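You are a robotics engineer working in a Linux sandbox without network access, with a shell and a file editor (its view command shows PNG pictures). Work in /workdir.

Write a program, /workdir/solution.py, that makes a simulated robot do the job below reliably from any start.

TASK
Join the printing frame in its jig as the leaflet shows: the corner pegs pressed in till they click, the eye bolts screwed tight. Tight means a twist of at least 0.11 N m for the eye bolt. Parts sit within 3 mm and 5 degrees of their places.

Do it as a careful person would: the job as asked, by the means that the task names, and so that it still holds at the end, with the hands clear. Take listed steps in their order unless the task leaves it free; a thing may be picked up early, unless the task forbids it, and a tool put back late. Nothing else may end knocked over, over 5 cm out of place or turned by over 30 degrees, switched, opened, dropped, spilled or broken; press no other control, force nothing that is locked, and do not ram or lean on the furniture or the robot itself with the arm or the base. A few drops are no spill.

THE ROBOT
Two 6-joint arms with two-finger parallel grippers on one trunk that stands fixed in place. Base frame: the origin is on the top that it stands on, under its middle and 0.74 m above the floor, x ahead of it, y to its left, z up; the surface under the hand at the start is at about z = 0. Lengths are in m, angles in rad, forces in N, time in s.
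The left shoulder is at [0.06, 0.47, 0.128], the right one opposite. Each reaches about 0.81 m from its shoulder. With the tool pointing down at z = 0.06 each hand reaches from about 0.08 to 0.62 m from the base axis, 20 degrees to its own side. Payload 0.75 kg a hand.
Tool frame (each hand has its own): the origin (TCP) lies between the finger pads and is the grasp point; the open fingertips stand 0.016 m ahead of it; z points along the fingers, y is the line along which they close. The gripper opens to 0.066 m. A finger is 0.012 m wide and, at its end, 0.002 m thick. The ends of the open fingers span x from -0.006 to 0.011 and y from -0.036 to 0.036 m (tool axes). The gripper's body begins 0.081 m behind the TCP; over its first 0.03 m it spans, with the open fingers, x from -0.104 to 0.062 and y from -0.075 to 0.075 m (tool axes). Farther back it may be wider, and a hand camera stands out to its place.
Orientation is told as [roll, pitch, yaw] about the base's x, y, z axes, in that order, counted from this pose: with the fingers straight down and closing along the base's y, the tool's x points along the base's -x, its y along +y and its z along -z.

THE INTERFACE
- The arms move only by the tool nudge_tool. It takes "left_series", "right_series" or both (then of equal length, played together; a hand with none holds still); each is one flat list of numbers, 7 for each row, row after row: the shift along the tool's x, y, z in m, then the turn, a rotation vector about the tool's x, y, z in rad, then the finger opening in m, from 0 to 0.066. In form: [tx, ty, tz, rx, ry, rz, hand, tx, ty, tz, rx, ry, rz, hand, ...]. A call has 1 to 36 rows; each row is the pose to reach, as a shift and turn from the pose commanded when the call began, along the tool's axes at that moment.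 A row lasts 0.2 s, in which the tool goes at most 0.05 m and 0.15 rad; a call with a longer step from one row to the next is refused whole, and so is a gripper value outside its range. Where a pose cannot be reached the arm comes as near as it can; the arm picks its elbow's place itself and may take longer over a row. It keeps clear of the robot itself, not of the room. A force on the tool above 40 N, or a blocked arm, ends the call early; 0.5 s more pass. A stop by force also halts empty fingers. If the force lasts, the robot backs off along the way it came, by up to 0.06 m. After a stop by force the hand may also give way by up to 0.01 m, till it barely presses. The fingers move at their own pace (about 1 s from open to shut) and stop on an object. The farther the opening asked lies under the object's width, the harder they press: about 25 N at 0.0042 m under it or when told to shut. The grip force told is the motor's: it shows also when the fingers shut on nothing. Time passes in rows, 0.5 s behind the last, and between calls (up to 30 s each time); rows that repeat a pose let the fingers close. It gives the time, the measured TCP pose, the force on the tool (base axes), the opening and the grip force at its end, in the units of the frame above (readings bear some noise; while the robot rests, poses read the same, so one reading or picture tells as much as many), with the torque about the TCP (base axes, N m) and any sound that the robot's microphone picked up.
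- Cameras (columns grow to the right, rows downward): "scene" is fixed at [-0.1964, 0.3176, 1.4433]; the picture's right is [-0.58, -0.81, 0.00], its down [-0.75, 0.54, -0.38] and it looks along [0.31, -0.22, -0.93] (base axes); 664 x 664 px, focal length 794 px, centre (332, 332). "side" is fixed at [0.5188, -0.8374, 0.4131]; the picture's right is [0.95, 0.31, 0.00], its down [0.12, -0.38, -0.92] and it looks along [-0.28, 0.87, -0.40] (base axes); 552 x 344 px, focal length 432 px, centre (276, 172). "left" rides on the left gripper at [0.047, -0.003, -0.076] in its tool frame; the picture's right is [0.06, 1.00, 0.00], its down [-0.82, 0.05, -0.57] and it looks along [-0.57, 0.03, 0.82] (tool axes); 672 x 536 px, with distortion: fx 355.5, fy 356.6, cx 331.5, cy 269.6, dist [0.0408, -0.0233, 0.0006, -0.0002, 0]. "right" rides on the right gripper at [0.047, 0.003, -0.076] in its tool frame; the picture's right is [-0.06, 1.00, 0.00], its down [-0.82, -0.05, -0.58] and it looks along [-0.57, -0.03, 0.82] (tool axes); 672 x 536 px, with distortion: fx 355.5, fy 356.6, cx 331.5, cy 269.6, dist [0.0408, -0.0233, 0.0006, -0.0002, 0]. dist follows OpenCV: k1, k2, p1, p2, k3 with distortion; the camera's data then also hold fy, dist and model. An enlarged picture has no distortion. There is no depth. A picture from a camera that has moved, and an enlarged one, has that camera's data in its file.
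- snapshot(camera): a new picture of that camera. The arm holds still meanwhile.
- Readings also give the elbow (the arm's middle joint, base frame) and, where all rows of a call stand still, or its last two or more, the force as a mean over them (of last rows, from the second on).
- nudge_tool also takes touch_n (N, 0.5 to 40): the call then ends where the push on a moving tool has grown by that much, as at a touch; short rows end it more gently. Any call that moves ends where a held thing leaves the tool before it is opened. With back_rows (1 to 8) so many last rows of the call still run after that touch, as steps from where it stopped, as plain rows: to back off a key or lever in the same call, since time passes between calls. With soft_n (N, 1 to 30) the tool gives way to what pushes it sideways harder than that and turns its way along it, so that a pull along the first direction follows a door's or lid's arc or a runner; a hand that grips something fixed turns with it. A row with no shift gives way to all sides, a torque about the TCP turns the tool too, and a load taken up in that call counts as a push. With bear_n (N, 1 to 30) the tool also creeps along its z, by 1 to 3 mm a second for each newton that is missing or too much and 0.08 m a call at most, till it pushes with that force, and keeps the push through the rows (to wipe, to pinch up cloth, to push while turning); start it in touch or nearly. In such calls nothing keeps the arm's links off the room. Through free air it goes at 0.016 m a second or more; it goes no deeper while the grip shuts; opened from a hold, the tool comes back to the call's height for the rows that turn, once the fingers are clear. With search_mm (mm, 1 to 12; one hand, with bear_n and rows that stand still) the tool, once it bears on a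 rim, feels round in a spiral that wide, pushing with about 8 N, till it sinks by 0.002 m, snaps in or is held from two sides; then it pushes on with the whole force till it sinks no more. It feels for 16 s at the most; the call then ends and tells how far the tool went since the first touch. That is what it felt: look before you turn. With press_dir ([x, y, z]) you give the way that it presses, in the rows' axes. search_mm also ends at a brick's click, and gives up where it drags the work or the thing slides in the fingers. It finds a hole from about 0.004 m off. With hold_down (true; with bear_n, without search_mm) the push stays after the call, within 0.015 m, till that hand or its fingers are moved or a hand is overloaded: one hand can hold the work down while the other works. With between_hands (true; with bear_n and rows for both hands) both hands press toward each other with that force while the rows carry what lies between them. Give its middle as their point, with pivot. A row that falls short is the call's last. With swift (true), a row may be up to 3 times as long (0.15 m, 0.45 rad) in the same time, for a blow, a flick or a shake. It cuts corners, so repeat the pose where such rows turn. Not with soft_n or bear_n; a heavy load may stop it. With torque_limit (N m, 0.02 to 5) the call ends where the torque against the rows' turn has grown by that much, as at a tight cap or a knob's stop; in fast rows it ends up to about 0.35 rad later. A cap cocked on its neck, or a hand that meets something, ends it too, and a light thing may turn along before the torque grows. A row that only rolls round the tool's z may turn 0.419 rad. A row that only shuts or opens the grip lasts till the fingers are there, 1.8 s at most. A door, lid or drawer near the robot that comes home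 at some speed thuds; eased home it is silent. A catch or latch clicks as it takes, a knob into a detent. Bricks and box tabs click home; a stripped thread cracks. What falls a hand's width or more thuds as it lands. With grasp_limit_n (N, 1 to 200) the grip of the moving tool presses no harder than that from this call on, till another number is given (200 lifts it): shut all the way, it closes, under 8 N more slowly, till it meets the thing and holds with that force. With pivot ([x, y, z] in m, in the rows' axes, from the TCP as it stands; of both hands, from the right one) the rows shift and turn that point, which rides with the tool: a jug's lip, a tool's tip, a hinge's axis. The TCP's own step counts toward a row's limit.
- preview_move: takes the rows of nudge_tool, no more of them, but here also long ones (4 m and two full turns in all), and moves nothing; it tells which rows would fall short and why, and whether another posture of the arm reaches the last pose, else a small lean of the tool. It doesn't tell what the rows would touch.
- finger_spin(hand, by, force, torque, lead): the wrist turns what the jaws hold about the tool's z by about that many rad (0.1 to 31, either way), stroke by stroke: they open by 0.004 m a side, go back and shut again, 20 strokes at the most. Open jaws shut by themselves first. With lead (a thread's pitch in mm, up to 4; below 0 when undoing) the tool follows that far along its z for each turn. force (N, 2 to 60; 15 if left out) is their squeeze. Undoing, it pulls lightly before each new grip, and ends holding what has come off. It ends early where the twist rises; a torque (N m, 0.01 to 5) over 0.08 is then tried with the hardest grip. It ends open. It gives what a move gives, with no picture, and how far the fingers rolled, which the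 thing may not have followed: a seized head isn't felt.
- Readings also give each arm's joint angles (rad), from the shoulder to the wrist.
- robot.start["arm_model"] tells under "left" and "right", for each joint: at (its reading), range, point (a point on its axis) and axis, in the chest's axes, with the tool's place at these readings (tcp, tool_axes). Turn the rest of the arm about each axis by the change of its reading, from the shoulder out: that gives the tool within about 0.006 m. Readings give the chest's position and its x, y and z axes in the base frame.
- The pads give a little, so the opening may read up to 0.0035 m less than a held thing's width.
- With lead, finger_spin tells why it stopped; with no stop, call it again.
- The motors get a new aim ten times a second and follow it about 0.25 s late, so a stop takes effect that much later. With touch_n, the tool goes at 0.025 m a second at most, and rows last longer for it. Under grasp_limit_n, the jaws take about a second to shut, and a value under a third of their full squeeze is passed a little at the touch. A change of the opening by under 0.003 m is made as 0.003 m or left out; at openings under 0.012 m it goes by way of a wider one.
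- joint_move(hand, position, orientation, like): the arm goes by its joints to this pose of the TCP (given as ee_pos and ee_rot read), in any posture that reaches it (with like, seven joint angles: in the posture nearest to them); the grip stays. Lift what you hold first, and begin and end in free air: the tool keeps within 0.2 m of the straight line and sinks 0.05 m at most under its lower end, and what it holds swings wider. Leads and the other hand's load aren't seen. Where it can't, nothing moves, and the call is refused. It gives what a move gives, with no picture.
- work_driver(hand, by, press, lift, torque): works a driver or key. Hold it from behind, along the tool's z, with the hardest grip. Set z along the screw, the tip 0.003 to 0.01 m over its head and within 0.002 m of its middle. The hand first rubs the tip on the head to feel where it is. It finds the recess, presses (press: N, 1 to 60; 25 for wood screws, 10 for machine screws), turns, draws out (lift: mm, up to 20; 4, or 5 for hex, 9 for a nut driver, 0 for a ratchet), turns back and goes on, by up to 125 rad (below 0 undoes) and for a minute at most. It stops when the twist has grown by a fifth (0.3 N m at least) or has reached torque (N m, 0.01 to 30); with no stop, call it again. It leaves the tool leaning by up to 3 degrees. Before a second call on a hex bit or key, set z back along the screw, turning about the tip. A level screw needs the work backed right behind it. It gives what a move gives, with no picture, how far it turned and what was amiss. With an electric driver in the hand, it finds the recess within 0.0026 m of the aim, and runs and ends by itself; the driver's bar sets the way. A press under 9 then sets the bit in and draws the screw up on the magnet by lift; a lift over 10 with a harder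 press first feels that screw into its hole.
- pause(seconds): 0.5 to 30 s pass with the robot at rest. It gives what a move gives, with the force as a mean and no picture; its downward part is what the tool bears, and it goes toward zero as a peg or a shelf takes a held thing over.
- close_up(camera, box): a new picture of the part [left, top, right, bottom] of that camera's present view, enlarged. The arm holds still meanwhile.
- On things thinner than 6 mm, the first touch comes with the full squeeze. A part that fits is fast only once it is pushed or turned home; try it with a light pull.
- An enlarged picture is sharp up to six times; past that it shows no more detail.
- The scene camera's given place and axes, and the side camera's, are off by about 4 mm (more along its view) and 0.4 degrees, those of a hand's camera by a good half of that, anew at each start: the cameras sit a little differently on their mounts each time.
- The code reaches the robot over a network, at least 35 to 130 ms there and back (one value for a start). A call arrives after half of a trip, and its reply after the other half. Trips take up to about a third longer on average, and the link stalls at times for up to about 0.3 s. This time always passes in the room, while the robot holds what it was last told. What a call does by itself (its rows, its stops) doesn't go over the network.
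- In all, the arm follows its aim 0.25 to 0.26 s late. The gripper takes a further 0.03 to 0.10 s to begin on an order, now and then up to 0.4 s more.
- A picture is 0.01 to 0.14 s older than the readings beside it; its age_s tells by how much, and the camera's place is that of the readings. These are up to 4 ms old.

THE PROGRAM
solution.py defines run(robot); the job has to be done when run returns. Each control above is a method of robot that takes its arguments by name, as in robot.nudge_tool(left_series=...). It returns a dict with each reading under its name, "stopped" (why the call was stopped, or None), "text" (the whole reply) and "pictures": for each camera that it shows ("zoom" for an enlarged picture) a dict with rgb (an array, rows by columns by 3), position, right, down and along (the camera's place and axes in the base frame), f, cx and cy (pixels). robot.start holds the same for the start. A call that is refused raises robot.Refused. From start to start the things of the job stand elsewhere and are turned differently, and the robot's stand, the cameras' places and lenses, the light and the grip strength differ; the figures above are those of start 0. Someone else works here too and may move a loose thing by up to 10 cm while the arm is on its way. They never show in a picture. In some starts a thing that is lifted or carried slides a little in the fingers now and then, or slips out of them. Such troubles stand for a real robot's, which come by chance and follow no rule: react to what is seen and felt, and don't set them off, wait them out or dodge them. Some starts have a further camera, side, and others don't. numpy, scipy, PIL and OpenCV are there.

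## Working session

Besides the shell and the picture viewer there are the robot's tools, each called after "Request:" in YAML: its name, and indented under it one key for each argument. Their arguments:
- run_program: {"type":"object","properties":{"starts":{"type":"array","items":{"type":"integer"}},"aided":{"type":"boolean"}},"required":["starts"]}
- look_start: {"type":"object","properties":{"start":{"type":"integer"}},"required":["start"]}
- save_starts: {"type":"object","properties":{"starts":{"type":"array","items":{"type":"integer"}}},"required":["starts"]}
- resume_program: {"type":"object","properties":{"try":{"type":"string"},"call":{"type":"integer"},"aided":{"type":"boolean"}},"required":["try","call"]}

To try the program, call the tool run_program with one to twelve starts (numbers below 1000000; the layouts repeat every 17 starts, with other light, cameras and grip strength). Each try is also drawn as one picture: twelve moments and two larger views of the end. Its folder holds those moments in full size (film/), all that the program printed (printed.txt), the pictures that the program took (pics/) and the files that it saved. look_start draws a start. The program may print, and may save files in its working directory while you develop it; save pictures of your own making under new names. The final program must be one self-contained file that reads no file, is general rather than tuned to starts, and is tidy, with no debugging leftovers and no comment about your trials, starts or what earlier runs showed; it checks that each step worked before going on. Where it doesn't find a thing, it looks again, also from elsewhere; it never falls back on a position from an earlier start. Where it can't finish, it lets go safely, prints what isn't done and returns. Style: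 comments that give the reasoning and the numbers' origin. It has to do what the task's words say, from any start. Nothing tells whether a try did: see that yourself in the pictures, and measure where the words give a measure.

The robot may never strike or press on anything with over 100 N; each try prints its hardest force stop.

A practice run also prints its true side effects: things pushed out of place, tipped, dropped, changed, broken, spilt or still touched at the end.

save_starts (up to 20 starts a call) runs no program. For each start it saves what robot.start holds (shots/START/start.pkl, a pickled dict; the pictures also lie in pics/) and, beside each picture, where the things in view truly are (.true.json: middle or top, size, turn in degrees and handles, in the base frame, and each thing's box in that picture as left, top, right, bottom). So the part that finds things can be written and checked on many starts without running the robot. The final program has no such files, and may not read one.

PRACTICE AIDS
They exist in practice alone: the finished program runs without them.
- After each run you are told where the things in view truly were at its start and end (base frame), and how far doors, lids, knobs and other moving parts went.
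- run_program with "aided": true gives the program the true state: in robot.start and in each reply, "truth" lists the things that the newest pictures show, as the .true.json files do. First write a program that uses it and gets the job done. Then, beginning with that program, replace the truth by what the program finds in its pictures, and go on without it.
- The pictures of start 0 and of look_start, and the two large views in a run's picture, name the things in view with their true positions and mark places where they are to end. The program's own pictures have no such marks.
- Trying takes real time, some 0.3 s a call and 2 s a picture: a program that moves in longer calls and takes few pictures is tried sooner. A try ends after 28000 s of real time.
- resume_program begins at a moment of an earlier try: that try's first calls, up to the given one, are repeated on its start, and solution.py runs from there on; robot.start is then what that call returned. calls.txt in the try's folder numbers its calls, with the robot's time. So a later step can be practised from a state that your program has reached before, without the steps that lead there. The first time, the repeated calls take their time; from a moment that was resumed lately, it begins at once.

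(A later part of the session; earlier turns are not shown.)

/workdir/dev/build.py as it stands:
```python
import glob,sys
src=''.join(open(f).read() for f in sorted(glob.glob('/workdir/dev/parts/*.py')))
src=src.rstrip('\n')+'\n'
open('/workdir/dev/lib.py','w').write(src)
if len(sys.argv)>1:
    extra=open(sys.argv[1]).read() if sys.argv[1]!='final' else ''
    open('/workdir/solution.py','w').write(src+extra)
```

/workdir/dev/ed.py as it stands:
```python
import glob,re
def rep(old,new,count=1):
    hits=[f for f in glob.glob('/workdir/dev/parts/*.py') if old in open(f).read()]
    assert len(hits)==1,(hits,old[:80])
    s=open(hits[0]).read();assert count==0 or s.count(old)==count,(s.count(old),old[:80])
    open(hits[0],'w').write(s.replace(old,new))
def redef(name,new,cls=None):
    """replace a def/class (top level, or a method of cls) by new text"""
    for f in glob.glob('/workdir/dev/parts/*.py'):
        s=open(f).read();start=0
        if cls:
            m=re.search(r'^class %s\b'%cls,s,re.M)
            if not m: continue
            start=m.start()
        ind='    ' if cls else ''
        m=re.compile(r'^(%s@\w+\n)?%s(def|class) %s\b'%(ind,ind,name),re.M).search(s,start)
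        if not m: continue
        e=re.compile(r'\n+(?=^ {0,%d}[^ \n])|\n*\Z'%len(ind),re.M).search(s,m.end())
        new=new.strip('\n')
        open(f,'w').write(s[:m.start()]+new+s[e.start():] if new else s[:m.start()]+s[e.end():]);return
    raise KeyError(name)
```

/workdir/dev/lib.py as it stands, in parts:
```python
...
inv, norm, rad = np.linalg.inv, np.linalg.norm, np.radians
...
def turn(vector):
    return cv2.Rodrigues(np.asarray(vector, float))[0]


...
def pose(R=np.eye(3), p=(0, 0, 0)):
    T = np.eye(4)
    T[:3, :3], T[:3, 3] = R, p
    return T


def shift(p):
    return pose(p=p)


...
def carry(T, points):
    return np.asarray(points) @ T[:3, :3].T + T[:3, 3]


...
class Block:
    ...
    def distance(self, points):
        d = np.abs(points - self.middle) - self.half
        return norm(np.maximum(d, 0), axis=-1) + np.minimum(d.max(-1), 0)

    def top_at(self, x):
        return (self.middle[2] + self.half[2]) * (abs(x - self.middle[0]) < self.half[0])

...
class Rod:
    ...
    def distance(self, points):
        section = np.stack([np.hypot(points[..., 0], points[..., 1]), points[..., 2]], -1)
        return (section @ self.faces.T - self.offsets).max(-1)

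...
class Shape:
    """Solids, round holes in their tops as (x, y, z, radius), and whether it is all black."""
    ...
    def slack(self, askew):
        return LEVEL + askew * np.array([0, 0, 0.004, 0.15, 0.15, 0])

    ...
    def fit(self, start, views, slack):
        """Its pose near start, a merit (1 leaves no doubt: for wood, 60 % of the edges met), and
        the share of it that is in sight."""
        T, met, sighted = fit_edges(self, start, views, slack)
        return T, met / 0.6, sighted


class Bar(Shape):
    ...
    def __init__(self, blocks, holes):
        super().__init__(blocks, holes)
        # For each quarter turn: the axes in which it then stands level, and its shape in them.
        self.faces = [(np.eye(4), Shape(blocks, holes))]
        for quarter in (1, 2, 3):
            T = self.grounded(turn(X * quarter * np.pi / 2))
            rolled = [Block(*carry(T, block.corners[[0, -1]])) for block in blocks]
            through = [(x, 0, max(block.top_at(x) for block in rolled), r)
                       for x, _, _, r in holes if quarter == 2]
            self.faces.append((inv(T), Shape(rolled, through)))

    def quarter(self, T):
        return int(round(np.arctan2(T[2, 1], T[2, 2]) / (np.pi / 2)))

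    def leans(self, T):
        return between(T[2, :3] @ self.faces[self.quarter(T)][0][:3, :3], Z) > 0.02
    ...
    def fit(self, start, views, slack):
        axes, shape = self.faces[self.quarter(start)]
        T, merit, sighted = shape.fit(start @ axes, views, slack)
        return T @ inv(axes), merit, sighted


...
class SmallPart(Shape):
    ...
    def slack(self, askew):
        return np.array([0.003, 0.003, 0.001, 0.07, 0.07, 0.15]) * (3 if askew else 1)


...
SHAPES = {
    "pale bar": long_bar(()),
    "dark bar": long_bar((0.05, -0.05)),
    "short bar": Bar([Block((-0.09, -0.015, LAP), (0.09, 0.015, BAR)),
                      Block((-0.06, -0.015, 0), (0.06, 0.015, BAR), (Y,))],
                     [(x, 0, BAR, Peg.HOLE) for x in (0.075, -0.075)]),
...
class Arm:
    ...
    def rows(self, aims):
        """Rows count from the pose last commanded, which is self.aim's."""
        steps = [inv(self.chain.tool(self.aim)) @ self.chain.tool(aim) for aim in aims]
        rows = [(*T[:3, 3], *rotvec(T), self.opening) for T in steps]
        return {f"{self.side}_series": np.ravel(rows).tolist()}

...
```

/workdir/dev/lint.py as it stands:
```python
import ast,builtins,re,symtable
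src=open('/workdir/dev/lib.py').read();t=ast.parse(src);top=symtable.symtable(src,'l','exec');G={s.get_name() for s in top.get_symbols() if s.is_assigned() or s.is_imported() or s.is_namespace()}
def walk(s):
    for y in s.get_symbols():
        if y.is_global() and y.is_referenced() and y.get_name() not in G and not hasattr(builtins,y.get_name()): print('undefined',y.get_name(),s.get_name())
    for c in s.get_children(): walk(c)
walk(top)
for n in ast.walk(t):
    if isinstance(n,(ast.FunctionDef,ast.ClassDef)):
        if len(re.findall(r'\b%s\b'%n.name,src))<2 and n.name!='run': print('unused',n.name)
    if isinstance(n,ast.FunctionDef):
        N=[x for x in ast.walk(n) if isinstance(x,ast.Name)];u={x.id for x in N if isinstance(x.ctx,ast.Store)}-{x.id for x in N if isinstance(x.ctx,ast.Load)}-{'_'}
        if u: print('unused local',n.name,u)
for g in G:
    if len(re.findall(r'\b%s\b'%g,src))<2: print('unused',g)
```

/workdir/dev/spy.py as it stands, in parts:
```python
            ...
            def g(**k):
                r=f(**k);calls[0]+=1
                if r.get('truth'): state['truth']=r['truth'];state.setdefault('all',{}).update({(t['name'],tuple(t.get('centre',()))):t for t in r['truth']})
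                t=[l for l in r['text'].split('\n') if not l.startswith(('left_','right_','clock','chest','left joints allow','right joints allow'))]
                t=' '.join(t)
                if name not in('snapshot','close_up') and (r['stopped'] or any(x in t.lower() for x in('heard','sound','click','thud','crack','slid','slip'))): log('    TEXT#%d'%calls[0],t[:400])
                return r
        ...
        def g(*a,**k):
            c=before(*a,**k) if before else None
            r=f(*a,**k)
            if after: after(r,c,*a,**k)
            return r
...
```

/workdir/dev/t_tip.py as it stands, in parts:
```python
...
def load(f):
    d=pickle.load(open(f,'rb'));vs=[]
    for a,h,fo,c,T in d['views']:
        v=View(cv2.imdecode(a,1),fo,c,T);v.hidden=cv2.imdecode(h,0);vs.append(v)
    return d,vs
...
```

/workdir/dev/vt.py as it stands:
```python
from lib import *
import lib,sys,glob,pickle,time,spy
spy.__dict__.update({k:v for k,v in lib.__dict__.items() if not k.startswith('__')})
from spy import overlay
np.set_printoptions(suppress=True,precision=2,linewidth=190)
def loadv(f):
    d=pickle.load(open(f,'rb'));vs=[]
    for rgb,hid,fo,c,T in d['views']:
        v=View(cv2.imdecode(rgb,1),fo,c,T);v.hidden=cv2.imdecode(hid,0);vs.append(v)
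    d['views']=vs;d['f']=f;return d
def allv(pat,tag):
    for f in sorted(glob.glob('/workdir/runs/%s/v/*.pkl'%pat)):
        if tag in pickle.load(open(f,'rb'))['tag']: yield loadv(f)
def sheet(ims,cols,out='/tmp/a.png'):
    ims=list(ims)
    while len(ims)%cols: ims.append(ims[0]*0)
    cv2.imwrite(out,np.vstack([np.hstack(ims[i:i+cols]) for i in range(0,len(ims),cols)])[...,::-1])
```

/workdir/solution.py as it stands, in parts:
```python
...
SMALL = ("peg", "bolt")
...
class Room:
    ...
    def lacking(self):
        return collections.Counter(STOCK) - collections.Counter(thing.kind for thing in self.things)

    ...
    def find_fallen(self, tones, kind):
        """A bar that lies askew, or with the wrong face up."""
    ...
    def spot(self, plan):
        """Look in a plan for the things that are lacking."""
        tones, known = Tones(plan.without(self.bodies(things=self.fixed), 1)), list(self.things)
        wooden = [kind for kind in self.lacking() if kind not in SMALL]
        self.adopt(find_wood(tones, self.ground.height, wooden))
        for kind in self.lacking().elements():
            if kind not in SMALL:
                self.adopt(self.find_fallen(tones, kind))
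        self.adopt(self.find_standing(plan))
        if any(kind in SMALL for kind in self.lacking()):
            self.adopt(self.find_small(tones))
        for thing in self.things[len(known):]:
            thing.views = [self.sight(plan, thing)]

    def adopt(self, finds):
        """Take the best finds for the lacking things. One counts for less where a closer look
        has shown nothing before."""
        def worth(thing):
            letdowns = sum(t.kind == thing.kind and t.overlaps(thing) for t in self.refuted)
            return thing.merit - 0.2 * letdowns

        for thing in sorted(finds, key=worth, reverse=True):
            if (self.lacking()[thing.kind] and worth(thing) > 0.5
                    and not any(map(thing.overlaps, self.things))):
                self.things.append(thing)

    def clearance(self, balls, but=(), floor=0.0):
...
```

```bash
cd /workdir/dev; cat > /tmp/e.py <<'E'
from ed import *
rep('''            through = [(x, 0, max(block.top_at(x) for block in rolled), r)
                       for x, _, _, r in holes if quarter == 2]
            self.faces.append((inv(T), Shape(rolled, through)))
''','''            through = [(x, 0, max(block.top_at(x) for block in rolled), r)
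                       for x, _, _, r in holes if quarter == 2]
            face = Shape(rolled, through)
            for block in rolled:  # a true edge has air beside and above it; a seam doesn't show
                points, across = block.rows[:, :3], 0.001 * (block.rows[:, 6:] - Z)
                block.rows = block.rows[face.distance(points + [across, -across]).min(0) > 0]
            self.faces.append((inv(T), face))
''')
E
cp lib.py /tmp/lib_old.py; PYTHONPATH=. ./py /tmp/e.py; ./py build.py; cat > t_seam2.py <<'E'
from vt import *
import importlib.util
sp=importlib.util.spec_from_file_location('old','/tmp/lib_old.py');old=importlib.util.module_from_spec(sp);sp.loader.exec_module(old)
for k in('short bar','dark bar','pale bar','peg holder'): print(k,[ (sum(len(b.rows) for b in f.solids),sum(len(b.rows) for b in g.solids)) for (_,f),(_,g) in zip(old.SHAPES[k].faces,SHAPES[k].faces)])
for f in sorted(glob.glob('/workdir/runs/%s/v/*.pkl'%sys.argv[1])):
    d=pickle.load(open(f,'rb'))
    if not(d['tag'].startswith('ex') and 'short' in d['tag']): continue
    k=d['tag'][3:];sh=SHAPES[k]
    if abs(sh.quarter(d['T']))!=2: continue
    d=loadv(f);T=d['T'];vs=d['views']
    out=[]
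    for s in (old.SHAPES[k],sh):
        ms=[]
        for q in range(4):
            c=T@shift(s.middle)@pose(turn(X*q*np.pi/2))@shift(-s.middle)
            low=carry(T,s.corners)[:,2].min()-carry(c,s.corners)[:,2].min()
            c=shift(Z*low)@c
            ms.append(s.fit(s.fit(c,vs,s.slack(False))[0],vs,s.slack(False))[1])
        out.append(np.array(ms))
    print(f[14:],k,'q',sh.quarter(T),len(vs),out[0],out[1],flush=True)
E
timeout 550 ./py t_seam2.py '050_*'
```

```text
short bar [(134, 134), (166, 129), (178, 116), (164, 129)]
dark bar [(146, 146), (138, 128), (160, 132), (136, 128)]
pale bar [(146, 146), (138, 128), (160, 132), (136, 128)]
peg holder [(120, 120), (114, 114), (120, 120), (114, 114)]
050_start312/v/008.pkl short bar q 2 2 [1.43 0.45 1.14 0.27] [1.57 0.56 1.14 0.3 ]
050_start312/v/010.pkl short bar q -2 2 [1.39 0.35 1.06 0.54] [1.52 0.42 1.06 0.63]
050_start312/v/027.pkl short bar q 2 2 [1.39 0.48 1.01 0.47] [1.49 0.57 1.01 0.56]
050_start312/v/032.pkl short bar q 2 2 [0.55 0.34 0.34 0.25] [0.61 0.35 0.34 0.23]
050_start312/v/035.pkl short bar q 2 2 [0.62 0.38 0.41 0.28] [0.7  0.47 0.41 0.24]
050_start312/v/045.pkl short bar q 2 2 [1.35 0.51 1.   0.44] [1.49 0.66 1.   0.54]
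050_start330/v/009.pkl short bar q 2 2 [1.29 0.75 1.06 0.45] [1.52 0.91 1.06 0.54]
050_start330/v/013.pkl short bar q -2 2 [1.66 0.75 1.16 0.77] [1.66 0.93 1.16 0.92]
050_start330/v/029.pkl short bar q 2 2 [1.63 0.72 1.21 0.82] [1.63 0.88 1.21 0.99]
050_start330/v/037.pkl short bar q -2 2 [1.67 0.71 1.21 0.7 ] [1.67 0.89 1.21 0.86]
050_start331/v/008.pkl short bar q 2 2 [1.55 0.67 1.09 0.33] [1.57 0.79 1.09 0.35]
050_start331/v/010.pkl short bar q 2 2 [1.43 0.34 0.91 0.55] [1.56 0.34 0.91 0.6 ]
050_start331/v/027.pkl short bar q 2 2 [1.5  0.78 1.18 0.71] [1.49 0.95 1.18 0.87]
050_start331/v/037.pkl short bar q 2 2 [1.47 0.46 1.07 0.27] [1.6  0.51 1.07 0.27]
050_start333/v/009.pkl short bar q -2 2 [1.42 0.35 1.03 0.51] [1.59 0.37 1.03 0.57]
050_start333/v/012.pkl short bar q -2 2 [0.43 0.24 0.16 0.26] [0.33 0.25 0.16 0.32]
050_start333/v/024.pkl short bar q 2 2 [1.42 0.58 1.   0.4 ] [1.55 0.65 1.   0.41]
050_start333/v/025.pkl short bar q 2 2 [1.48 0.36 0.98 0.3 ] [1.58 0.39 0.98 0.32]
050_start333/v/027.pkl short bar q -2 2 [1.35 0.4  0.98 0.52] [1.45 0.42 0.98 0.6 ]
050_start333/v/029.pkl short bar q 2 2 [1.42 0.48 1.12 0.29] [1.57 0.59 1.12 0.33]
050_start333/v/030.pkl short bar q 2 2 [1.67 0.93 1.24 0.43] [1.67 1.1  1.24 0.42]
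050_start333/v/031.pkl short bar q 2 2 [1.53 0.79 1.23 0.68] [1.5  0.96 1.23 0.84]
050_start333/v/041.pkl short bar q -2 2 [1.45 0.51 0.99 0.33] [1.59 0.61 0.99 0.59]
050_start335/v/008.pkl short bar q -2 2 [1.37 0.36 1.06 0.63] [1.59 0.4  1.06 0.76]
050_start335/v/010.pkl short bar q -2 2 [1.27 0.25 0.99 0.4 ] [1.5  0.25 0.99 0.44]
050_start335/v/028.pkl short bar q -2 2 [1.55 0.68 1.18 0.75] [1.58 0.86 1.18 0.95]
050_start335/v/029.pkl short bar q 2 2 [1.58 0.71 1.19 0.76] [1.59 0.88 1.19 0.94]
050_start335/v/037.pkl short bar q -2 2 [1.37 0.47 0.94 0.31] [1.5  0.53 0.94 0.33]
050_start336/v/008.pkl short bar q -2 2 [1.62 0.51 1.12 0.51] [1.63 0.63 1.12 0.63]
050_start336/v/014.pkl short bar q 2 2 [1.59 0.34 1.13 0.73] [1.65 0.79 1.13 0.89]
050_start336/v/029.pkl short bar q 2 2 [1.52 0.72 1.07 0.72] [1.53 0.91 1.07 0.88]
050_start336/v/040.pkl short bar q -2 2 [1.56 0.64 1.09 0.59] [1.61 0.8  1.09 0.69]
050_start337/v/008.pkl short bar q 2 2 [0.41 0.63 0.5  0.38] [0.42 0.77 0.5  0.42]
050_start337/v/033.pkl short bar q 2 2 [1.54 0.72 1.06 0.63] [1.55 0.88 1.06 0.75]
050_start337/v/034.pkl short bar q 2 2 [1.56 0.66 1.17 0.4 ] [1.61 0.83 1.17 0.66]
050_start337/v/036.pkl short bar q -2 2 [1.32 0.42 1.2  0.7 ] [1.58 0.49 1.2  0.85]
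050_start337/v/037.pkl short bar q -2 2 [1.67 0.6  0.4  0.7 ] [1.67 0.56 0.4  0.7 ]
050_start338/v/010.pkl short bar q 2 2 [1.48 0.37 1.   0.28] [1.63 0.55 1.   0.32]
050_start338/v/013.pkl short bar q -2 2 [1.45 0.32 1.13 0.56] [1.56 0.38 1.13 0.66]
050_start338/v/014.pkl short bar q -2 2 [1.48 0.74 0.95 0.72] [1.55 0.9  0.95 0.88]
050_start338/v/033.pkl short bar q 2 2 [1.49 0.31 1.   0.43] [1.63 0.34 1.   0.48]
050_start338/v/043.pkl short bar q -2 2 [1.41 0.23 1.02 0.42] [1.57 0.28 1.02 0.53]
```

```bash
cd /workdir/dev; cat > /tmp/e.py <<'E'
from ed import *
rep('''            if kind not in SMALL:
                self.adopt(self.find_fallen(tones, kind))
''','''            if kind not in SMALL:  # one by one, or a bar might be found again at another height
                self.adopt(self.find_fallen(tones, kind), most=1)
''')
rep('''    def adopt(self, finds):
''','''    def adopt(self, finds, most=np.inf):
''')
rep('''            if (self.lacking()[thing.kind] and worth(thing) > 0.5
                    and not any(map(thing.overlaps, self.things))):
                self.things.append(thing)
''','''            if (most > 0 and self.lacking()[thing.kind] and worth(thing) > 0.5
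                    and not any(map(thing.overlaps, self.things))):
                self.things.append(thing)
                most -= 1
''')
E
PYTHONPATH=. ./py /tmp/e.py; ./py build.py final; ./py lint.py; wc ../solution.py; cp -r parts ../data/parts_v13; cp ../solution.py ../data/solution_v13.py; diff ../data/solution_v11.py ../solution.py
```

```text
unused run
  2778  17751 138716 ../solution.py
536c536,540
<             self.faces.append((inv(T), Shape(rolled, through)))
---
>             face = Shape(rolled, through)
>             for block in rolled:  # a true edge has air beside and above it; a seam doesn't show
>                 points, across = block.rows[:, :3], 0.001 * (block.rows[:, 6:] - Z)
>                 block.rows = block.rows[face.distance(points + [across, -across]).min(0) > 0]
>             self.faces.append((inv(T), face))
1247a1252
>         self.shunned = []  # spots at which laying a thing down has gone wrong
1342a1348,1354
>     def tipped(self, shape, T):
>         """Where a bar comes to lie that is let go at T, standing on one long edge."""
>         edge = min(carry(T, shape.corners), key=lambda corner: corner[2])
>         foot = *edge[:2], self.ground.height(T[:3, 3])
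>         lean = wrap(np.arctan2(T[2, 1], T[2, 2]), np.pi / 2)
>         return pose(turn(-lean * T[:3, 0]), foot) @ shift(-edge) @ T
> 
1429,1430c1441,1442
<             if kind not in SMALL:
<                 self.adopt(self.find_fallen(tones, kind))
---
>             if kind not in SMALL:  # one by one, or a bar might be found again at another height
>                 self.adopt(self.find_fallen(tones, kind), most=1)
1437c1449
<     def adopt(self, finds):
---
>     def adopt(self, finds, most=np.inf):
1445c1457
<             if (self.lacking()[thing.kind] and worth(thing) > 0.5
---
>             if (most > 0 and self.lacking()[thing.kind] and worth(thing) > 0.5
1447a1460
>                 most -= 1
1506c1519
<                for d in (0, 0.006, 0.012, 0.019, 0.027, 0.04, 0.06)
---
>                for d in (0, 0.006, 0.012, 0.019, 0.027, 0.037, 0.048, 0.06, 0.072)
2073a2087
>         rank += sum(norm(spots[:, :3, 3] - spot, axis=1) < 0.08 for spot in self.room.shunned)
2343a2358,2359
>         """A bar is aimed 5 mm too low, so that it stands on the bench when the fingers open:
>         one that is leant over would otherwise roll back off the lower finger."""
2345c2361,2362
<         H = hold.goal @ hold.grasp
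---
>         H, bar = hold.goal @ hold.grasp, thing.kind not in SMALL
>         self.room.shunned.append(hold.goal[:3, 3])  # until all has gone well there
2348c2365
<         arm.lower(H, 0.004, 10)
---
>         arm.lower(above(H, -0.005 * bar), firm=10)
2351c2368,2371
<         if check:
---
>         if check and bar and thing.askew:  # the leaning hand has a poor view of it
>             thing.T = self.room.tipped(thing.shape, thing.T)
>             self.visit(thing, 0.07)
>         elif check:
2352a2373
>         self.room.shunned.pop()
```

Request:
run_program:
  starts: [400,401,402,403,404,405,406,407,408,409,410,411]

```text
start 400: the program ran to its end; ended at 1433 s after 1039 calls; force stops 0; side effects: none; picture: runs/051_start400/film.png
truly, at the start (base frame, m): pale long bar middle [0.118, 0.153, 0.012], turned -6.0 degrees; dark long bar middle [0.307, 0.26, 0.012], turned 0.0 degrees; short bar middle [0.508, -0.348, 0.012], turned 36.0 degrees; short bar middle [0.221, -0.297, 0.012], turned 169.0 degrees; corner peg middle [0.118, -0.206, 0.008], turned -72.0 degrees; corner peg middle [0.159, -0.35, 0.008], turned -136.0 degrees; corner peg middle [0.359, -0.28, 0.008], turned 0.0 degrees; corner peg middle [0.392, -0.504, 0.008], turned -31.0 degrees; eye bolt middle [0.173, 0.364, 0.007], turned -78.0 degrees; eye bolt middle [0.423, 0.048, 0.007], turned -52.0 degrees; frame leaflet middle [0.576, 0.049, 0.133], turned -94.0 degrees; peg holder middle [0.285, -0.42, 0.015], turned -90.0 degrees; eye bolt holder middle [0.285, 0.32, 0.012], turned -90.0 degrees
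truly, at the end (base frame, m): pale long bar middle [0.21, -0.05, 0.024], turned -90.0 degrees; dark long bar middle [0.36, -0.05, 0.024], turned 89.0 degrees; short bar middle [0.284, -0.155, 0.024], turned -90.0 degrees; short bar middle [0.285, 0.055, 0.024], turned 90.0 degrees; corner peg middle [0.21, 0.055, 0.031], turned -32.0 degrees; corner peg middle [0.359, -0.155, 0.031], turned 145.0 degrees; corner peg middle [0.361, 0.055, 0.031], turned -81.0 degrees; corner peg middle [0.209, -0.155, 0.031], turned 119.0 degrees; eye bolt middle [0.359, -0.1, 0.046], turned -1.0 degrees; eye bolt middle [0.36, 0.0, 0.046], turned -31.0 degrees; peg holder middle [0.285, -0.42, 0.015], turned -90.0 degrees; eye bolt holder middle [0.285, 0.32, 0.012], turned -90.0 degrees; lid middle [0.62, -0.66, 0.081], turned -80.0 degrees; empty brown ink tub middle [0.62, -0.66, 0.041], turned -80.0 degrees
The frame is joined.

start 401: the program ran to its end; ended at 1913 s after 1313 calls; force stops 0; side effects: none; picture: runs/051_start401/film.png
truly, at the start (base frame, m): pale long bar middle [0.293, 0.232, 0.012], turned -2.0 degrees; dark long bar middle [0.157, 0.293, 0.012], turned -3.0 degrees; short bar middle [0.081, -0.258, 0.012], turned -165.0 degrees; short bar middle [0.52, -0.398, 0.012], turned 170.0 degrees; corner peg middle [0.293, -0.191, 0.008], turned -63.0 degrees; corner peg middle [0.251, -0.442, 0.008], turned 152.0 degrees; corner peg middle [0.443, -0.258, 0.008], turned -105.0 degrees; corner peg middle [0.36, -0.17, 0.008], turned -135.0 degrees; eye bolt middle [0.413, 0.161, 0.007], turned 97.0 degrees; eye bolt middle [0.191, 0.161, 0.007], turned 96.0 degrees; peg holder middle [0.285, -0.37, 0.015], turned -90.0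 degrees; frame leaflet middle [0.581, 0.035, 0.133], turned -96.0 degrees; eye bolt holder middle [0.285, 0.37, 0.012], turned -90.0 degrees; lid middle [0.62, -0.61, 0.081], turned -80.0 degrees; empty brown ink tub middle [0.62, -0.61, 0.041], turned -80.0 degrees
truly, at the end (base frame, m): pale long bar middle [0.209, -0.001, 0.024], turned -90.0 degrees; dark long bar middle [0.359, -0.001, 0.024], turned 90.0 degrees; short bar middle [0.284, 0.105, 0.024], turned -90.0 degrees; short bar middle [0.284, -0.106, 0.024], turned -90.0 degrees; corner peg middle [0.209, 0.104, 0.031], turned 137.0 degrees; corner peg middle [0.209, -0.106, 0.031], turned 142.0 degrees; corner peg middle [0.359, -0.106, 0.031], turned 110.0 degrees; corner peg middle [0.359, 0.104, 0.031], turned -83.0 degrees; eye bolt middle [0.359, 0.049, 0.046], turned -1.0 degrees; eye bolt middle [0.359, -0.051, 0.046], turned 29.0 degrees; peg holder middle [0.285, -0.37, 0.015], turned -90.0 degrees; eye bolt holder middle [0.285, 0.37, 0.012], turned -90.0 degrees; lid middle [0.62, -0.61, 0.081], turned -80.0 degrees; empty brown ink tub middle [0.62, -0.61, 0.041], turned -80.0 degrees
Setback: a peg has slipped from the fingers.
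Setback: a peg had to be drawn into the open.
Setback: the near left peg won't go into its hole.
Not done: left eye bolt.

start 402: the program ran to its end; ended at 1616 s after 1195 calls; force stops 0; side effects: none; picture: runs/051_start402/film.png
truly, at the start (base frame, m): pale long bar middle [0.376, 0.294, 0.012], turned -6.0 degrees; dark long bar middle [0.305, 0.375, 0.012], turned 0.0 degrees; short bar middle [0.149, 0.016, 0.012], turned 173.0 degrees; short bar middle [0.166, -0.276, 0.012], turned 11.0 degrees; corner peg middle [0.485, -0.292, 0.008], turned -42.0 degrees; corner peg middle [0.261, -0.101, 0.008], turned 98.0 degrees; corner peg middle [0.474, 0.033, 0.008], turned 49.0 degrees; eye bolt middle [0.325, 0.081, 0.019], turned 27.0 degrees; eye bolt middle [0.24, 0.441, 0.007], turned -134.0 degrees; peg holder middle [0.335, -0.27, 0.015], turned -90.0 degrees; frame leaflet middle [0.634, 0.077, 0.133], turned -95.0 degrees; eye bolt holder middle [0.335, 0.47, 0.012], turned -90.0 degrees
truly, at the end (base frame, m): pale long bar middle [0.259, 0.101, 0.024], turned 90.0 degrees; dark long bar middle [0.409, 0.101, 0.024], turned 90.0 degrees; short bar middle [0.335, 0.206, 0.024], turned 90.0 degrees; short bar middle [0.334, -0.004, 0.024], turned -90.0 degrees; corner peg middle [0.409, -0.004, 0.031], turned -173.0 degrees; corner peg middle [0.259, -0.004, 0.031], turned -152.0 degrees; corner peg middle [0.26, 0.206, 0.031], turned -83.0 degrees; corner peg middle [0.41, 0.206, 0.031], turned 91.0 degrees; eye bolt middle [0.41, 0.151, 0.046], turned -1.0 degrees; eye bolt middle [0.409, 0.051, 0.046], turned -59.0 degrees; eye bolt holder middle [0.335, 0.47, 0.012], turned -90.0 degrees; peg holder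 middle [0.335, -0.27, 0.015], turned -90.0 degrees; lid middle [0.67, -0.51, 0.081], turned -80.0 degrees; empty brown ink tub middle [0.67, -0.51, 0.041], turned -80.0 degrees
Setback: a peg has slipped from the fingers.
Setback: a peg has tipped in the fingers.
Setback: a peg has tipped in the fingers.
Setback: a bolt has slipped from the fingers.
The frame is joined.

start 403: the program ran to its end; ended at 1350 s after 973 calls; force stops 0; side effects: none; picture: runs/051_start403/film.png
truly, at the start (base frame, m): pale long bar middle [0.328, 0.285, 0.012], turned 167.0 degrees; dark long bar middle [0.282, 0.366, 0.012], turned -1.0 degrees; short bar middle [0.345, -0.133, 0.012], turned -92.0 degrees; short bar middle [0.356, -0.232, 0.012], turned 82.0 degrees; corner peg middle [0.132, -0.239, 0.008], turned 160.0 degrees; corner peg middle [0.373, -0.36, 0.008], turned 134.0 degrees; corner peg middle [0.201, -0.274, 0.008], turned -161.0 degrees; corner peg middle [0.439, -0.035, 0.008], turned 81.0 degrees; eye bolt middle [0.232, 0.148, 0.019], turned 128.0 degrees; eye bolt middle [0.337, 0.509, 0.007], turned -167.0 degrees; peg holder middle [0.285, -0.32, 0.015], turned -90.0 degrees; frame leaflet middle [0.581, 0.029, 0.133], turned -91.0 degrees; eye bolt holder middle [0.273, 0.464, 0.012], turned -76.0 degrees
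truly, at the end (base frame, m): pale long bar middle [0.209, 0.05, 0.024], turned 90.0 degrees; dark long bar middle [0.359, 0.049, 0.024], turned 89.0 degrees; short bar middle [0.285, 0.154, 0.024], turned -90.0 degrees; short bar middle [0.284, -0.055, 0.024], turned 90.0 degrees; corner peg middle [0.21, 0.155, 0.031], turned -51.0 degrees; corner peg middle [0.209, -0.055, 0.031], turned 145.0 degrees; corner peg middle [0.358, -0.056, 0.031], turned 134.0 degrees; corner peg middle [0.36, 0.154, 0.031], turned -91.0 degrees; eye bolt middle [0.36, 0.099, 0.046], turned 0.0 degrees; eye bolt middle [0.359, -0.001, 0.046], turned 0.0 degrees; eye bolt holder middle [0.273, 0.464, 0.012], turned -76.0 degrees; peg holder middle [0.285, -0.32, 0.015], turned -90.0 degrees; lid middle [0.62, -0.56, 0.081], turned -80.0 degrees; empty brown ink tub middle [0.62, -0.56, 0.041], turned -80.0 degrees
The frame is joined.

start 404: the program ran to its end; ended at 1670 s after 1169 calls; force stops 0; side effects: none; picture: runs/051_start404/film.png
truly, at the start (base frame, m): pale long bar middle [0.184, 0.239, 0.012], turned -2.0 degrees; dark long bar middle [0.328, 0.33, 0.012], turned -6.0 degrees; short bar middle [0.385, -0.416, 0.012], turned 97.0 degrees; short bar middle [0.484, -0.225, 0.012], turned -92.0 degrees; corner peg middle [0.228, -0.243, 0.008], turned -31.0 degrees; corner peg middle [0.156, -0.327, 0.008], turned -94.0 degrees; corner peg middle [0.272, -0.267, 0.008], turned 18.0 degrees; corner peg middle [0.279, -0.196, 0.008], turned -91.0 degrees; eye bolt middle [0.38, 0.212, 0.007], turned -75.0 degrees; eye bolt middle [0.229, 0.153, 0.019], turned -111.0 degrees; frame leaflet middle [0.559, 0.04, 0.133], turned -92.0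 degrees; peg holder middle [0.285, -0.32, 0.015], turned -90.0 degrees; eye bolt holder middle [0.285, 0.42, 0.012], turned -90.0 degrees
truly, at the end (base frame, m): pale long bar middle [0.21, 0.05, 0.024], turned 90.0 degrees; dark long bar middle [0.36, 0.051, 0.024], turned 89.0 degrees; short bar middle [0.284, -0.054, 0.024], turned 90.0 degrees; short bar middle [0.286, 0.155, 0.024], turned -90.0 degrees; corner peg middle [0.21, 0.155, 0.031], turned -66.0 degrees; corner peg middle [0.209, -0.055, 0.031], turned -166.0 degrees; corner peg middle [0.359, -0.054, 0.031], turned 165.0 degrees; corner peg middle [0.361, 0.156, 0.031], turned -136.0 degrees; eye bolt middle [0.36, 0.101, 0.046], turned 1.0 degrees; eye bolt middle [0.359, 0.001, 0.046], turned -30.0 degrees; eye bolt holder middle [0.285, 0.42, 0.012], turned -90.0 degrees; peg holder middle [0.285, -0.32, 0.015], turned -90.0 degrees; lid middle [0.62, -0.56, 0.081], turned -80.0 degrees; empty brown ink tub middle [0.62, -0.56, 0.041], turned -80.0 degrees
Setback: a peg has slipped from the fingers.
Setback: a bolt has slipped from the fingers.
Setback: there is no room to stand a bolt up.
The frame is joined.

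start 405: the program ran to its end; ended at 1442 s after 1227 calls; force stops 0; side effects: none; picture: runs/051_start405/film.png
truly, at the start (base frame, m): pale long bar middle [0.185, 0.301, 0.012], turned -165.0 degrees; dark long bar middle [0.469, 0.374, 0.012], turned -168.0 degrees; short bar middle [0.25, -0.183, 0.012], turned 80.0 degrees; short bar middle [0.525, -0.324, 0.012], turned 5.0 degrees; corner peg middle [0.503, -0.109, 0.008], turned -56.0 degrees; corner peg middle [0.214, 0.045, 0.015], turned -168.0 degrees; corner peg middle [0.172, -0.303, 0.008], turned 110.0 degrees; corner peg middle [0.222, -0.066, 0.008], turned -37.0 degrees; eye bolt middle [0.373, 0.568, 0.007], turned -95.0 degrees; eye bolt middle [0.46, 0.476, 0.007], turned 145.0 degrees; eye bolt holder middle [0.335, 0.47, 0.012], turned -90.0 degrees; peg holder middle [0.335, -0.27, 0.015], turned -90.0 degrees; frame leaflet middle [0.631, 0.063, 0.133], turned -91.0 degrees
truly, at the end (base frame, m): pale long bar middle [0.26, 0.1, 0.024], turned 90.0 degrees; dark long bar middle [0.41, 0.101, 0.024], turned 89.0 degrees; short bar middle [0.336, 0.205, 0.024], turned -90.0 degrees; short bar middle [0.334, -0.004, 0.024], turned -90.0 degrees; corner peg middle [0.409, -0.004, 0.031], turned 171.0 degrees; corner peg middle [0.411, 0.206, 0.031], turned 68.0 degrees; corner peg middle [0.259, -0.005, 0.031], turned -130.0 degrees; corner peg middle [0.26, 0.205, 0.031], turned 175.0 degrees; eye bolt middle [0.409, 0.051, 0.046], turned 0.0 degrees; eye bolt middle [0.41, 0.151, 0.046], turned 0.0 degrees; eye bolt holder middle [0.335, 0.47, 0.012], turned -90.0 degrees; peg holder middle [0.335, -0.27, 0.015], turned -90.0 degrees; lid middle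 [0.67, -0.51, 0.081], turned -80.0 degrees; empty brown ink tub middle [0.67, -0.51, 0.041], turned -80.0 degrees
The frame is joined.

start 406: the program ran to its end; ended at 1724 s after 1379 calls; force stops 0; side effects: none; picture: runs/051_start406/film.png
truly, at the start (base frame, m): pale long bar middle [0.526, 0.427, 0.012], turned -121.0 degrees; dark long bar middle [0.256, 0.625, 0.012], turned -14.0 degrees; short bar middle [0.376, -0.063, 0.012], turned -34.0 degrees; short bar middle [0.168, -0.327, 0.012], turned -106.0 degrees; corner peg middle [0.156, -0.127, 0.008], turned 87.0 degrees; corner peg middle [0.29, -0.248, 0.008], turned -59.0 degrees; corner peg middle [0.12, -0.06, 0.008], turned 107.0 degrees; corner peg middle [0.329, -0.318, 0.008], turned -103.0 degrees; eye bolt middle [0.115, 0.33, 0.007], turned -118.0 degrees; eye bolt middle [0.389, 0.1, 0.019], turned -35.0 degrees; eye bolt holder middle [0.285, 0.52, 0.012], turned -90.0 degrees; peg holder middle [0.252, -0.212, 0.015], turned -78.0 degrees; frame leaflet middle [0.593, 0.068, 0.133], turned -88.0 degrees
truly, at the end (base frame, m): pale long bar middle [0.21, 0.151, 0.024], turned 90.0 degrees; dark long bar middle [0.36, 0.151, 0.024], turned -91.0 degrees; short bar middle [0.286, 0.256, 0.024], turned 90.0 degrees; short bar middle [0.284, 0.046, 0.024], turned 90.0 degrees; corner peg middle [0.21, 0.256, 0.031], turned 174.0 degrees; corner peg middle [0.359, 0.046, 0.031], turned 168.0 degrees; corner peg middle [0.361, 0.256, 0.031], turned 64.0 degrees; corner peg middle [0.209, 0.046, 0.031], turned 180.0 degrees; eye bolt middle [0.36, 0.101, 0.046], turned -1.0 degrees; eye bolt middle [0.36, 0.201, 0.046], turned 120.0 degrees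; eye bolt holder middle [0.285, 0.52, 0.012], turned -90.0 degrees; lid middle [0.62, -0.46, 0.081], turned -80.0 degrees; empty brown ink tub middle [0.62, -0.46, 0.041], turned -80.0 degrees; peg holder middle [0.252, -0.212, 0.015], turned -78.0 degrees
Setback: a pale bar has slipped from the fingers.
Setback: a peg has tipped in the fingers.
Setback: a bolt isn't where it was.
The frame is joined.

start 407: the program ran to its end; ended at 1527 s after 1144 calls; force stops 0; side effects: none; picture: runs/051_start407/film.png
truly, at the start (base frame, m): pale long bar middle [0.309, 0.363, 0.012], turned 0.0 degrees; dark long bar middle [0.465, 0.433, 0.012], turned 175.0 degrees; short bar middle [0.262, -0.097, 0.012], turned -90.0 degrees; short bar middle [0.123, -0.297, 0.012], turned 95.0 degrees; corner peg middle [0.421, -0.204, 0.008], turned 85.0 degrees; corner peg middle [0.241, -0.275, 0.008], turned -114.0 degrees; corner peg middle [0.435, 0.032, 0.008], turned 153.0 degrees; corner peg middle [0.362, -0.303, 0.008], turned 88.0 degrees; eye bolt middle [0.387, 0.566, 0.007], turned 39.0 degrees; eye bolt middle [0.348, 0.195, 0.019], turned 149.0 degrees; eye bolt holder middle [0.285, 0.52, 0.012], turned -90.0 degrees; peg holder middle [0.285, -0.22, 0.015], turned -90.0 degrees; frame leaflet middle [0.601, 0.168, 0.133], turned -90.0 degrees
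truly, at the end (base frame, m): pale long bar middle [0.21, 0.151, 0.024], turned 90.0 degrees; dark long bar middle [0.36, 0.151, 0.024], turned 90.0 degrees; short bar middle [0.285, 0.256, 0.024], turned 90.0 degrees; short bar middle [0.284, 0.046, 0.024], turned -90.0 degrees; corner peg middle [0.21, 0.256, 0.031], turned -95.0 degrees; corner peg middle [0.359, 0.046, 0.031], turned -172.0 degrees; corner peg middle [0.361, 0.256, 0.031], turned 103.0 degrees; corner peg middle [0.209, 0.046, 0.031], turned -55.0 degrees; eye bolt middle [0.359, 0.101, 0.046], turned 1.0 degrees; eye bolt middle [0.36, 0.201, 0.046], turned -32.0 degrees; eye bolt holder middle [0.285, 0.52, 0.012], turned -90.0 degrees; lid middle [0.62, -0.46, 0.081], turned -80.0 degrees; peg holder middle [0.285, -0.22, 0.015], turned -90.0 degrees; empty brown ink tub middle [0.62, -0.46, 0.041], turned -80.0 degrees; frame leaflet middle [0.601, 0.168, 0.133], turned -90.0 degrees
Setback: the fingers missed a peg.
The frame is joined.

start 408: the program ran to its end; ended at 1489 s after 1092 calls; force stops 0; side effects: none; picture: runs/051_start408/film.png
truly, at the start (base frame, m): pale long bar middle [0.223, 0.27, 0.012], turned 6.0 degrees; dark long bar middle [0.315, 0.394, 0.012], turned 0.0 degrees; short bar middle [0.297, -0.387, 0.012], turned -95.0 degrees; short bar middle [0.297, -0.127, 0.012], turned 55.0 degrees; corner peg middle [0.407, -0.278, 0.008], turned -36.0 degrees; corner peg middle [0.414, -0.03, 0.008], turned 23.0 degrees; corner peg middle [0.13, -0.183, 0.008], turned -117.0 degrees; corner peg middle [0.302, -0.218, 0.008], turned 6.0 degrees; eye bolt middle [0.325, 0.518, 0.007], turned -46.0 degrees; eye bolt middle [0.268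, 0.337, 0.007], turned -46.0 degrees; peg holder middle [0.285, -0.27, 0.015], turned -90.0 degrees; frame leaflet middle [0.574, 0.197, 0.133], turned -84.0 degrees; eye bolt holder middle [0.251, 0.482, 0.012], turned -68.0 degrees
truly, at the end (base frame, m): pale long bar middle [0.209, 0.101, 0.024], turned 90.0 degrees; dark long bar middle [0.359, 0.101, 0.024], turned 90.0 degrees; short bar middle [0.284, -0.004, 0.024], turned -90.0 degrees; short bar middle [0.285, 0.206, 0.024], turned 90.0 degrees; corner peg middle [0.209, -0.004, 0.031], turned -126.0 degrees; corner peg middle [0.36, 0.206, 0.031], turned 161.0 degrees; corner peg middle [0.209, 0.206, 0.031], turned -82.0 degrees; corner peg middle [0.359, -0.004, 0.031], turned -170.0 degrees; eye bolt middle [0.359, 0.051, 0.046], turned 14.0 degrees; eye bolt middle [0.36, 0.151, 0.046], turned 75.0 degrees; eye bolt holder middle [0.249, 0.481, 0.012], turned -68.0 degrees; peg holder middle [0.284, -0.267, 0.015], turned -87.0 degrees; lid middle [0.62, -0.51, 0.081], turned -80.0 degrees; empty brown ink tub middle [0.62, -0.51, 0.041], turned -80.0 degrees; frame leaflet middle [0.574, 0.197, 0.133], turned -84.0 degrees
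The frame is joined.

start 409: the program ran to its end; ended at 1638 s after 1177 calls; force stops 0; side effects: none; picture: runs/051_start409/film.png
truly, at the start (base frame, m): pale long bar middle [0.227, 0.207, 0.012], turned 179.0 degrees; dark long bar middle [0.272, 0.298, 0.012], turned 6.0 degrees; short bar middle [0.365, -0.206, 0.012], turned -92.0 degrees; short bar middle [0.278, -0.273, 0.012], turned -99.0 degrees; corner peg middle [0.196, -0.148, 0.008], turned 42.0 degrees; corner peg middle [0.474, -0.381, 0.008], turned -36.0 degrees; corner peg middle [0.213, -0.109, 0.014], turned -178.0 degrees; corner peg middle [0.229, -0.16, 0.008], turned -108.0 degrees; eye bolt middle [0.291, -0.072, 0.019], turned 26.0 degrees; eye bolt middle [0.286, 0.446, 0.007], turned 160.0 degrees; peg holder middle [0.335, -0.37, 0.015], turned -90.0 degrees; frame leaflet middle [0.581, -0.008, 0.133], turned -89.0 degrees; eye bolt holder middle [0.335, 0.37, 0.012], turned -90.0 degrees
truly, at the end (base frame, m): pale long bar middle [0.259, -0.001, 0.024], turned 90.0 degrees; dark long bar middle [0.409, -0.001, 0.024], turned -91.0 degrees; short bar middle [0.335, 0.104, 0.024], turned -90.0 degrees; short bar middle [0.334, -0.106, 0.024], turned -90.0 degrees; corner peg middle [0.26, 0.104, 0.031], turned -151.0 degrees; corner peg middle [0.259, -0.106, 0.031], turned 127.0 degrees; corner peg middle [0.41, 0.104, 0.031], turned -102.0 degrees; corner peg middle [0.408, -0.106, 0.031], turned -143.0 degrees; eye bolt middle [0.41, 0.049, 0.046], turned 134.0 degrees; eye bolt middle [0.409, -0.051, 0.046], turned 16.0 degrees; peg holder middle [0.335, -0.37, 0.015], turned -90.0 degrees; eye bolt holder middle [0.335, 0.37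, 0.012], turned -90.0 degrees; lid middle [0.67, -0.61, 0.081], turned -80.0 degrees; empty brown ink tub middle [0.67, -0.61, 0.041], turned -80.0 degrees
Setback: a short bar won't go into the jig.
The frame is joined.

start 410: the program ran to its end; ended at 1380 s after 1002 calls; force stops 0; side effects: none; picture: runs/051_start410/film.png
truly, at the start (base frame, m): pale long bar middle [0.234, 0.162, 0.012], turned 176.0 degrees; dark long bar middle [0.305, 0.246, 0.012], turned -2.0 degrees; short bar middle [0.143, -0.202, 0.012], turned -114.0 degrees; short bar middle [0.03, -0.316, 0.012], turned 77.0 degrees; corner peg middle [0.328, -0.288, 0.008], turned -31.0 degrees; corner peg middle [0.281, -0.463, 0.008], turned 77.0 degrees; corner peg middle [0.455, -0.376, 0.008], turned -99.0 degrees; corner peg middle [0.324, -0.471, 0.008], turned 143.0 degrees; eye bolt middle [0.393, 0.195, 0.007], turned -83.0 degrees; eye bolt middle [0.317, 0.097, 0.015], turned 153.0 degrees; frame leaflet middle [0.583, -0.116, 0.133], turned -87.0 degrees; peg holder middle [0.285, -0.42, 0.015], turned -90.0 degrees; eye bolt holder middle [0.285, 0.32, 0.012], turned -90.0 degrees
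truly, at the end (base frame, m): pale long bar middle [0.21, -0.049, 0.024], turned 90.0 degrees; dark long bar middle [0.361, -0.05, 0.024], turned 90.0 degrees; short bar middle [0.286, 0.055, 0.024], turned -90.0 degrees; short bar middle [0.286, -0.155, 0.024], turned 90.0 degrees; corner peg middle [0.361, 0.055, 0.031], turned -171.0 degrees; corner peg middle [0.36, -0.155, 0.031], turned 109.0 degrees; corner peg middle [0.21, 0.056, 0.031], turned -171.0 degrees; corner peg middle [0.21, -0.154, 0.031], turned 138.0 degrees; eye bolt middle [0.36, -0.1, 0.046], turned 44.0 degrees; eye bolt middle [0.361, 0.0, 0.046], turned -134.0 degrees; peg holder middle [0.285, -0.42, 0.015], turned -90.0 degrees; eye bolt holder middle [0.285, 0.32, 0.012], turned -90.0 degrees; lid middle [0.62, -0.66, 0.081], turned -80.0 degrees; empty brown ink tub middle [0.62, -0.66, 0.041], turned -80.0 degrees; frame leaflet middle [0.583, -0.116, 0.133], turned -87.0 degrees
Setback: a bolt has slipped from the fingers.
The frame is joined.

start 411: the program ran to its end; ended at 1484 s after 1076 calls; force stops 0; side effects: none; picture: runs/051_start411/film.png
truly, at the start (base frame, m): pale long bar middle [0.318, 0.215, 0.012], turned -1.0 degrees; dark long bar middle [0.335, 0.292, 0.012], turned 11.0 degrees; short bar middle [0.101, -0.286, 0.012], turned 79.0 degrees; short bar middle [0.47, -0.274, 0.012], turned 81.0 degrees; corner peg middle [0.381, -0.179, 0.008], turned -150.0 degrees; corner peg middle [0.299, -0.182, 0.008], turned -80.0 degrees; corner peg middle [0.333, -0.433, 0.008], turned -124.0 degrees; corner peg middle [0.428, -0.464, 0.008], turned -17.0 degrees; eye bolt middle [0.279, 0.158, 0.009], turned 54.0 degrees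; eye bolt middle [0.349, -0.026, 0.019], turned -2.0 degrees; frame leaflet middle [0.589, 0.02, 0.133], turned -91.0 degrees; peg holder middle [0.335, -0.37, 0.015], turned -90.0 degrees; eye bolt holder middle [0.335, 0.37, 0.012], turned -90.0 degrees
truly, at the end (base frame, m): pale long bar middle [0.26, 0.0, 0.024], turned 90.0 degrees; dark long bar middle [0.41, 0.0, 0.024], turned -91.0 degrees; short bar middle [0.334, -0.105, 0.024], turned 90.0 degrees; short bar middle [0.336, 0.105, 0.024], turned -90.0 degrees; corner peg middle [0.411, 0.105, 0.031], turned -81.0 degrees; corner peg middle [0.261, 0.105, 0.031], turned -139.0 degrees; corner peg middle [0.408, -0.105, 0.032], turned 131.0 degrees; corner peg middle [0.259, -0.105, 0.031], turned 141.0 degrees; eye bolt middle [0.409, -0.05, 0.046], turned 0.0 degrees; eye bolt middle [0.41, 0.05, 0.046], turned 165.0 degrees; peg holder middle [0.335, -0.37, 0.015], turned -90.0 degrees; eye bolt holder middle [0.335, 0.37, 0.012], turned -90.0 degrees; lid middle [0.67, -0.61, 0.081], turned -80.0 degrees; empty brown ink tub middle [0.67, -0.61, 0.041], turned -80.0 degrees
The frame is joined.
```

```bash
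cd /workdir; ls runs/051_start401; cat runs/051_start401/printed.txt; tail -150 runs/051_start401/calls.txt | cut -c1-260
```

```text
calls.txt
film
film.png
pics
printed.txt
solution.py
Setback: a peg has slipped from the fingers.
Setback: a peg had to be drawn into the open.
Setback: the near left peg won't go into its hole.
Not done: left eye bolt.
1164 1674.1 s joint_move
1165 1674.1 s snapshot
1166 1674.7 s close_up
1167 1676.7 s joint_move
1168 1677.5 s joint_move
1169 1678.3 s joint_move
1170 1679.1 s joint_move
1171 1680.5 s nudge_tool
1172 1681.3 s joint_move
1173 1683.2 s nudge_tool
1174 1684.6 s nudge_tool
1175 1687.7 s joint_move
1176 1688.4 s joint_move
1177 1689.8 s nudge_tool
1178 1690.6 s joint_move
1179 1693.3 s nudge_tool
1180 1694.2 s joint_move
1181 1697.0 s nudge_tool
1182 1697.8 s joint_move
1183 1700.5 s nudge_tool
1184 1701.9 s nudge_tool
1185 1705.0 s joint_move
1186 1705.8 s joint_move
1187 1706.5 s joint_move
1188 1707.9 s nudge_tool
1189 1708.7 s joint_move
1190 1711.5 s nudge_tool
1191 1712.2 s joint_move
1192 1715.0 s nudge_tool
1193 1715.8 s joint_move
1194 1718.6 s nudge_tool
1195 1720.0 s nudge_tool
1196 1723.0 s joint_move
1197 1723.8 s joint_move
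1198 1725.4 s nudge_tool
1199 1726.2 s joint_move
1200 1729.0 s nudge_tool
1201 1729.8 s joint_move
1202 1732.5 s nudge_tool
1203 1733.3 s joint_move
1204 1736.2 s nudge_tool
1205 1737.6 s nudge_tool
1206 1740.6 s joint_move
1207 1741.4 s joint_move
1208 1743.0 s nudge_tool
1209 1743.8 s joint_move
1210 1746.5 s nudge_tool
1211 1747.3 s joint_move
1212 1750.1 s nudge_tool
1213 1750.9 s joint_move
1214 1753.7 s nudge_tool
1215 1755.0 s nudge_tool
1216 1758.1 s joint_move
1217 1758.9 s joint_move
1218 1759.7 s joint_move
1219 1761.2 s nudge_tool
1220 1762.0 s joint_move
1221 1765.2 s nudge_tool
1222 1766.0 s joint_move
1223 1768.7 s nudge_tool
1224 1769.5 s joint_move
1225 1772.3 s nudge_tool
1226 1773.8 s nudge_tool
1227 1776.9 s joint_move
1228 1777.7 s joint_move
1229 1778.5 s joint_move
1230 1780.0 s nudge_tool
1231 1780.8 s joint_move
1232 1783.6 s nudge_tool
1233 1784.4 s joint_move
1234 1787.2 s nudge_tool
1235 1788.0 s joint_move
1236 1790.7 s nudge_tool
1237 1792.1 s nudge_tool
1238 1795.2 s joint_move
1239 1795.9 s joint_move
1240 1796.7 s joint_move
1241 1798.3 s nudge_tool
1242 1799.2 s joint_move
1243 1802.4 s nudge_tool
1244 1803.2 s joint_move
1245 1805.9 s nudge_tool
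1246 1806.7 s joint_move
1247 1809.5 s nudge_tool
1248 1810.8 s nudge_tool
1249 1813.9 s joint_move
1250 1814.7 s joint_move
1251 1816.3 s nudge_tool
1252 1817.0 s joint_move
1253 1819.8 s nudge_tool
1254 1820.6 s joint_move
1255 1823.4 s nudge_tool
1256 1824.2 s joint_move
1257 1826.9 s nudge_tool
1258 1828.3 s nudge_tool
1259 1831.3 s joint_move
1260 1832.1 s joint_move
1261 1833.5 s nudge_tool
1262 1834.3 s joint_move
1263 1837.1 s nudge_tool
1264 1837.9 s joint_move
1265 1840.6 s nudge_tool
1266 1841.4 s joint_move
1267 1844.2 s nudge_tool
1268 1845.5 s nudge_tool
1269 1848.6 s joint_move
1270 1849.4 s joint_move
1271 1851.0 s nudge_tool
1272 1851.7 s joint_move
1273 1854.5 s nudge_tool
1274 1855.3 s joint_move
1275 1858.0 s nudge_tool
1276 1858.8 s joint_move
1277 1861.6 s nudge_tool
1278 1863.0 s nudge_tool
1279 1866.0 s joint_move
1280 1866.8 s joint_move
1281 1867.6 s joint_move
1282 1869.2 s nudge_tool
1283 1870.0 s joint_move
1284 1872.7 s nudge_tool
1285 1873.5 s joint_move
1286 1876.3 s nudge_tool
1287 1877.1 s joint_move
1288 1879.9 s nudge_tool
1289 1881.5 s nudge_tool
1290 1884.6 s joint_move
1291 1885.3 s joint_move
1292 1886.7 s nudge_tool
1293 1887.5 s joint_move
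1294 1890.3 s nudge_tool
1295 1891.1 s joint_move
1296 1893.8 s nudge_tool
1297 1894.6 s joint_move
1298 1896.2 s nudge_tool
1299 1897.0 s joint_move
1300 1897.8 s joint_move
1301 1898.6 s joint_move
1302 1899.4 s joint_move
1303 1900.2 s joint_move
1304 1900.9 s joint_move
1305 1901.7 s joint_move
1306 1902.5 s joint_move
1307 1903.9 s nudge_tool
1308 1904.7 s joint_move
1309 1907.7 s nudge_tool
1310 1910.8 s nudge_tool
1311 1910.8 s close_up
1312 1911.8 s joint_move
1313 1912.6 s joint_move
```

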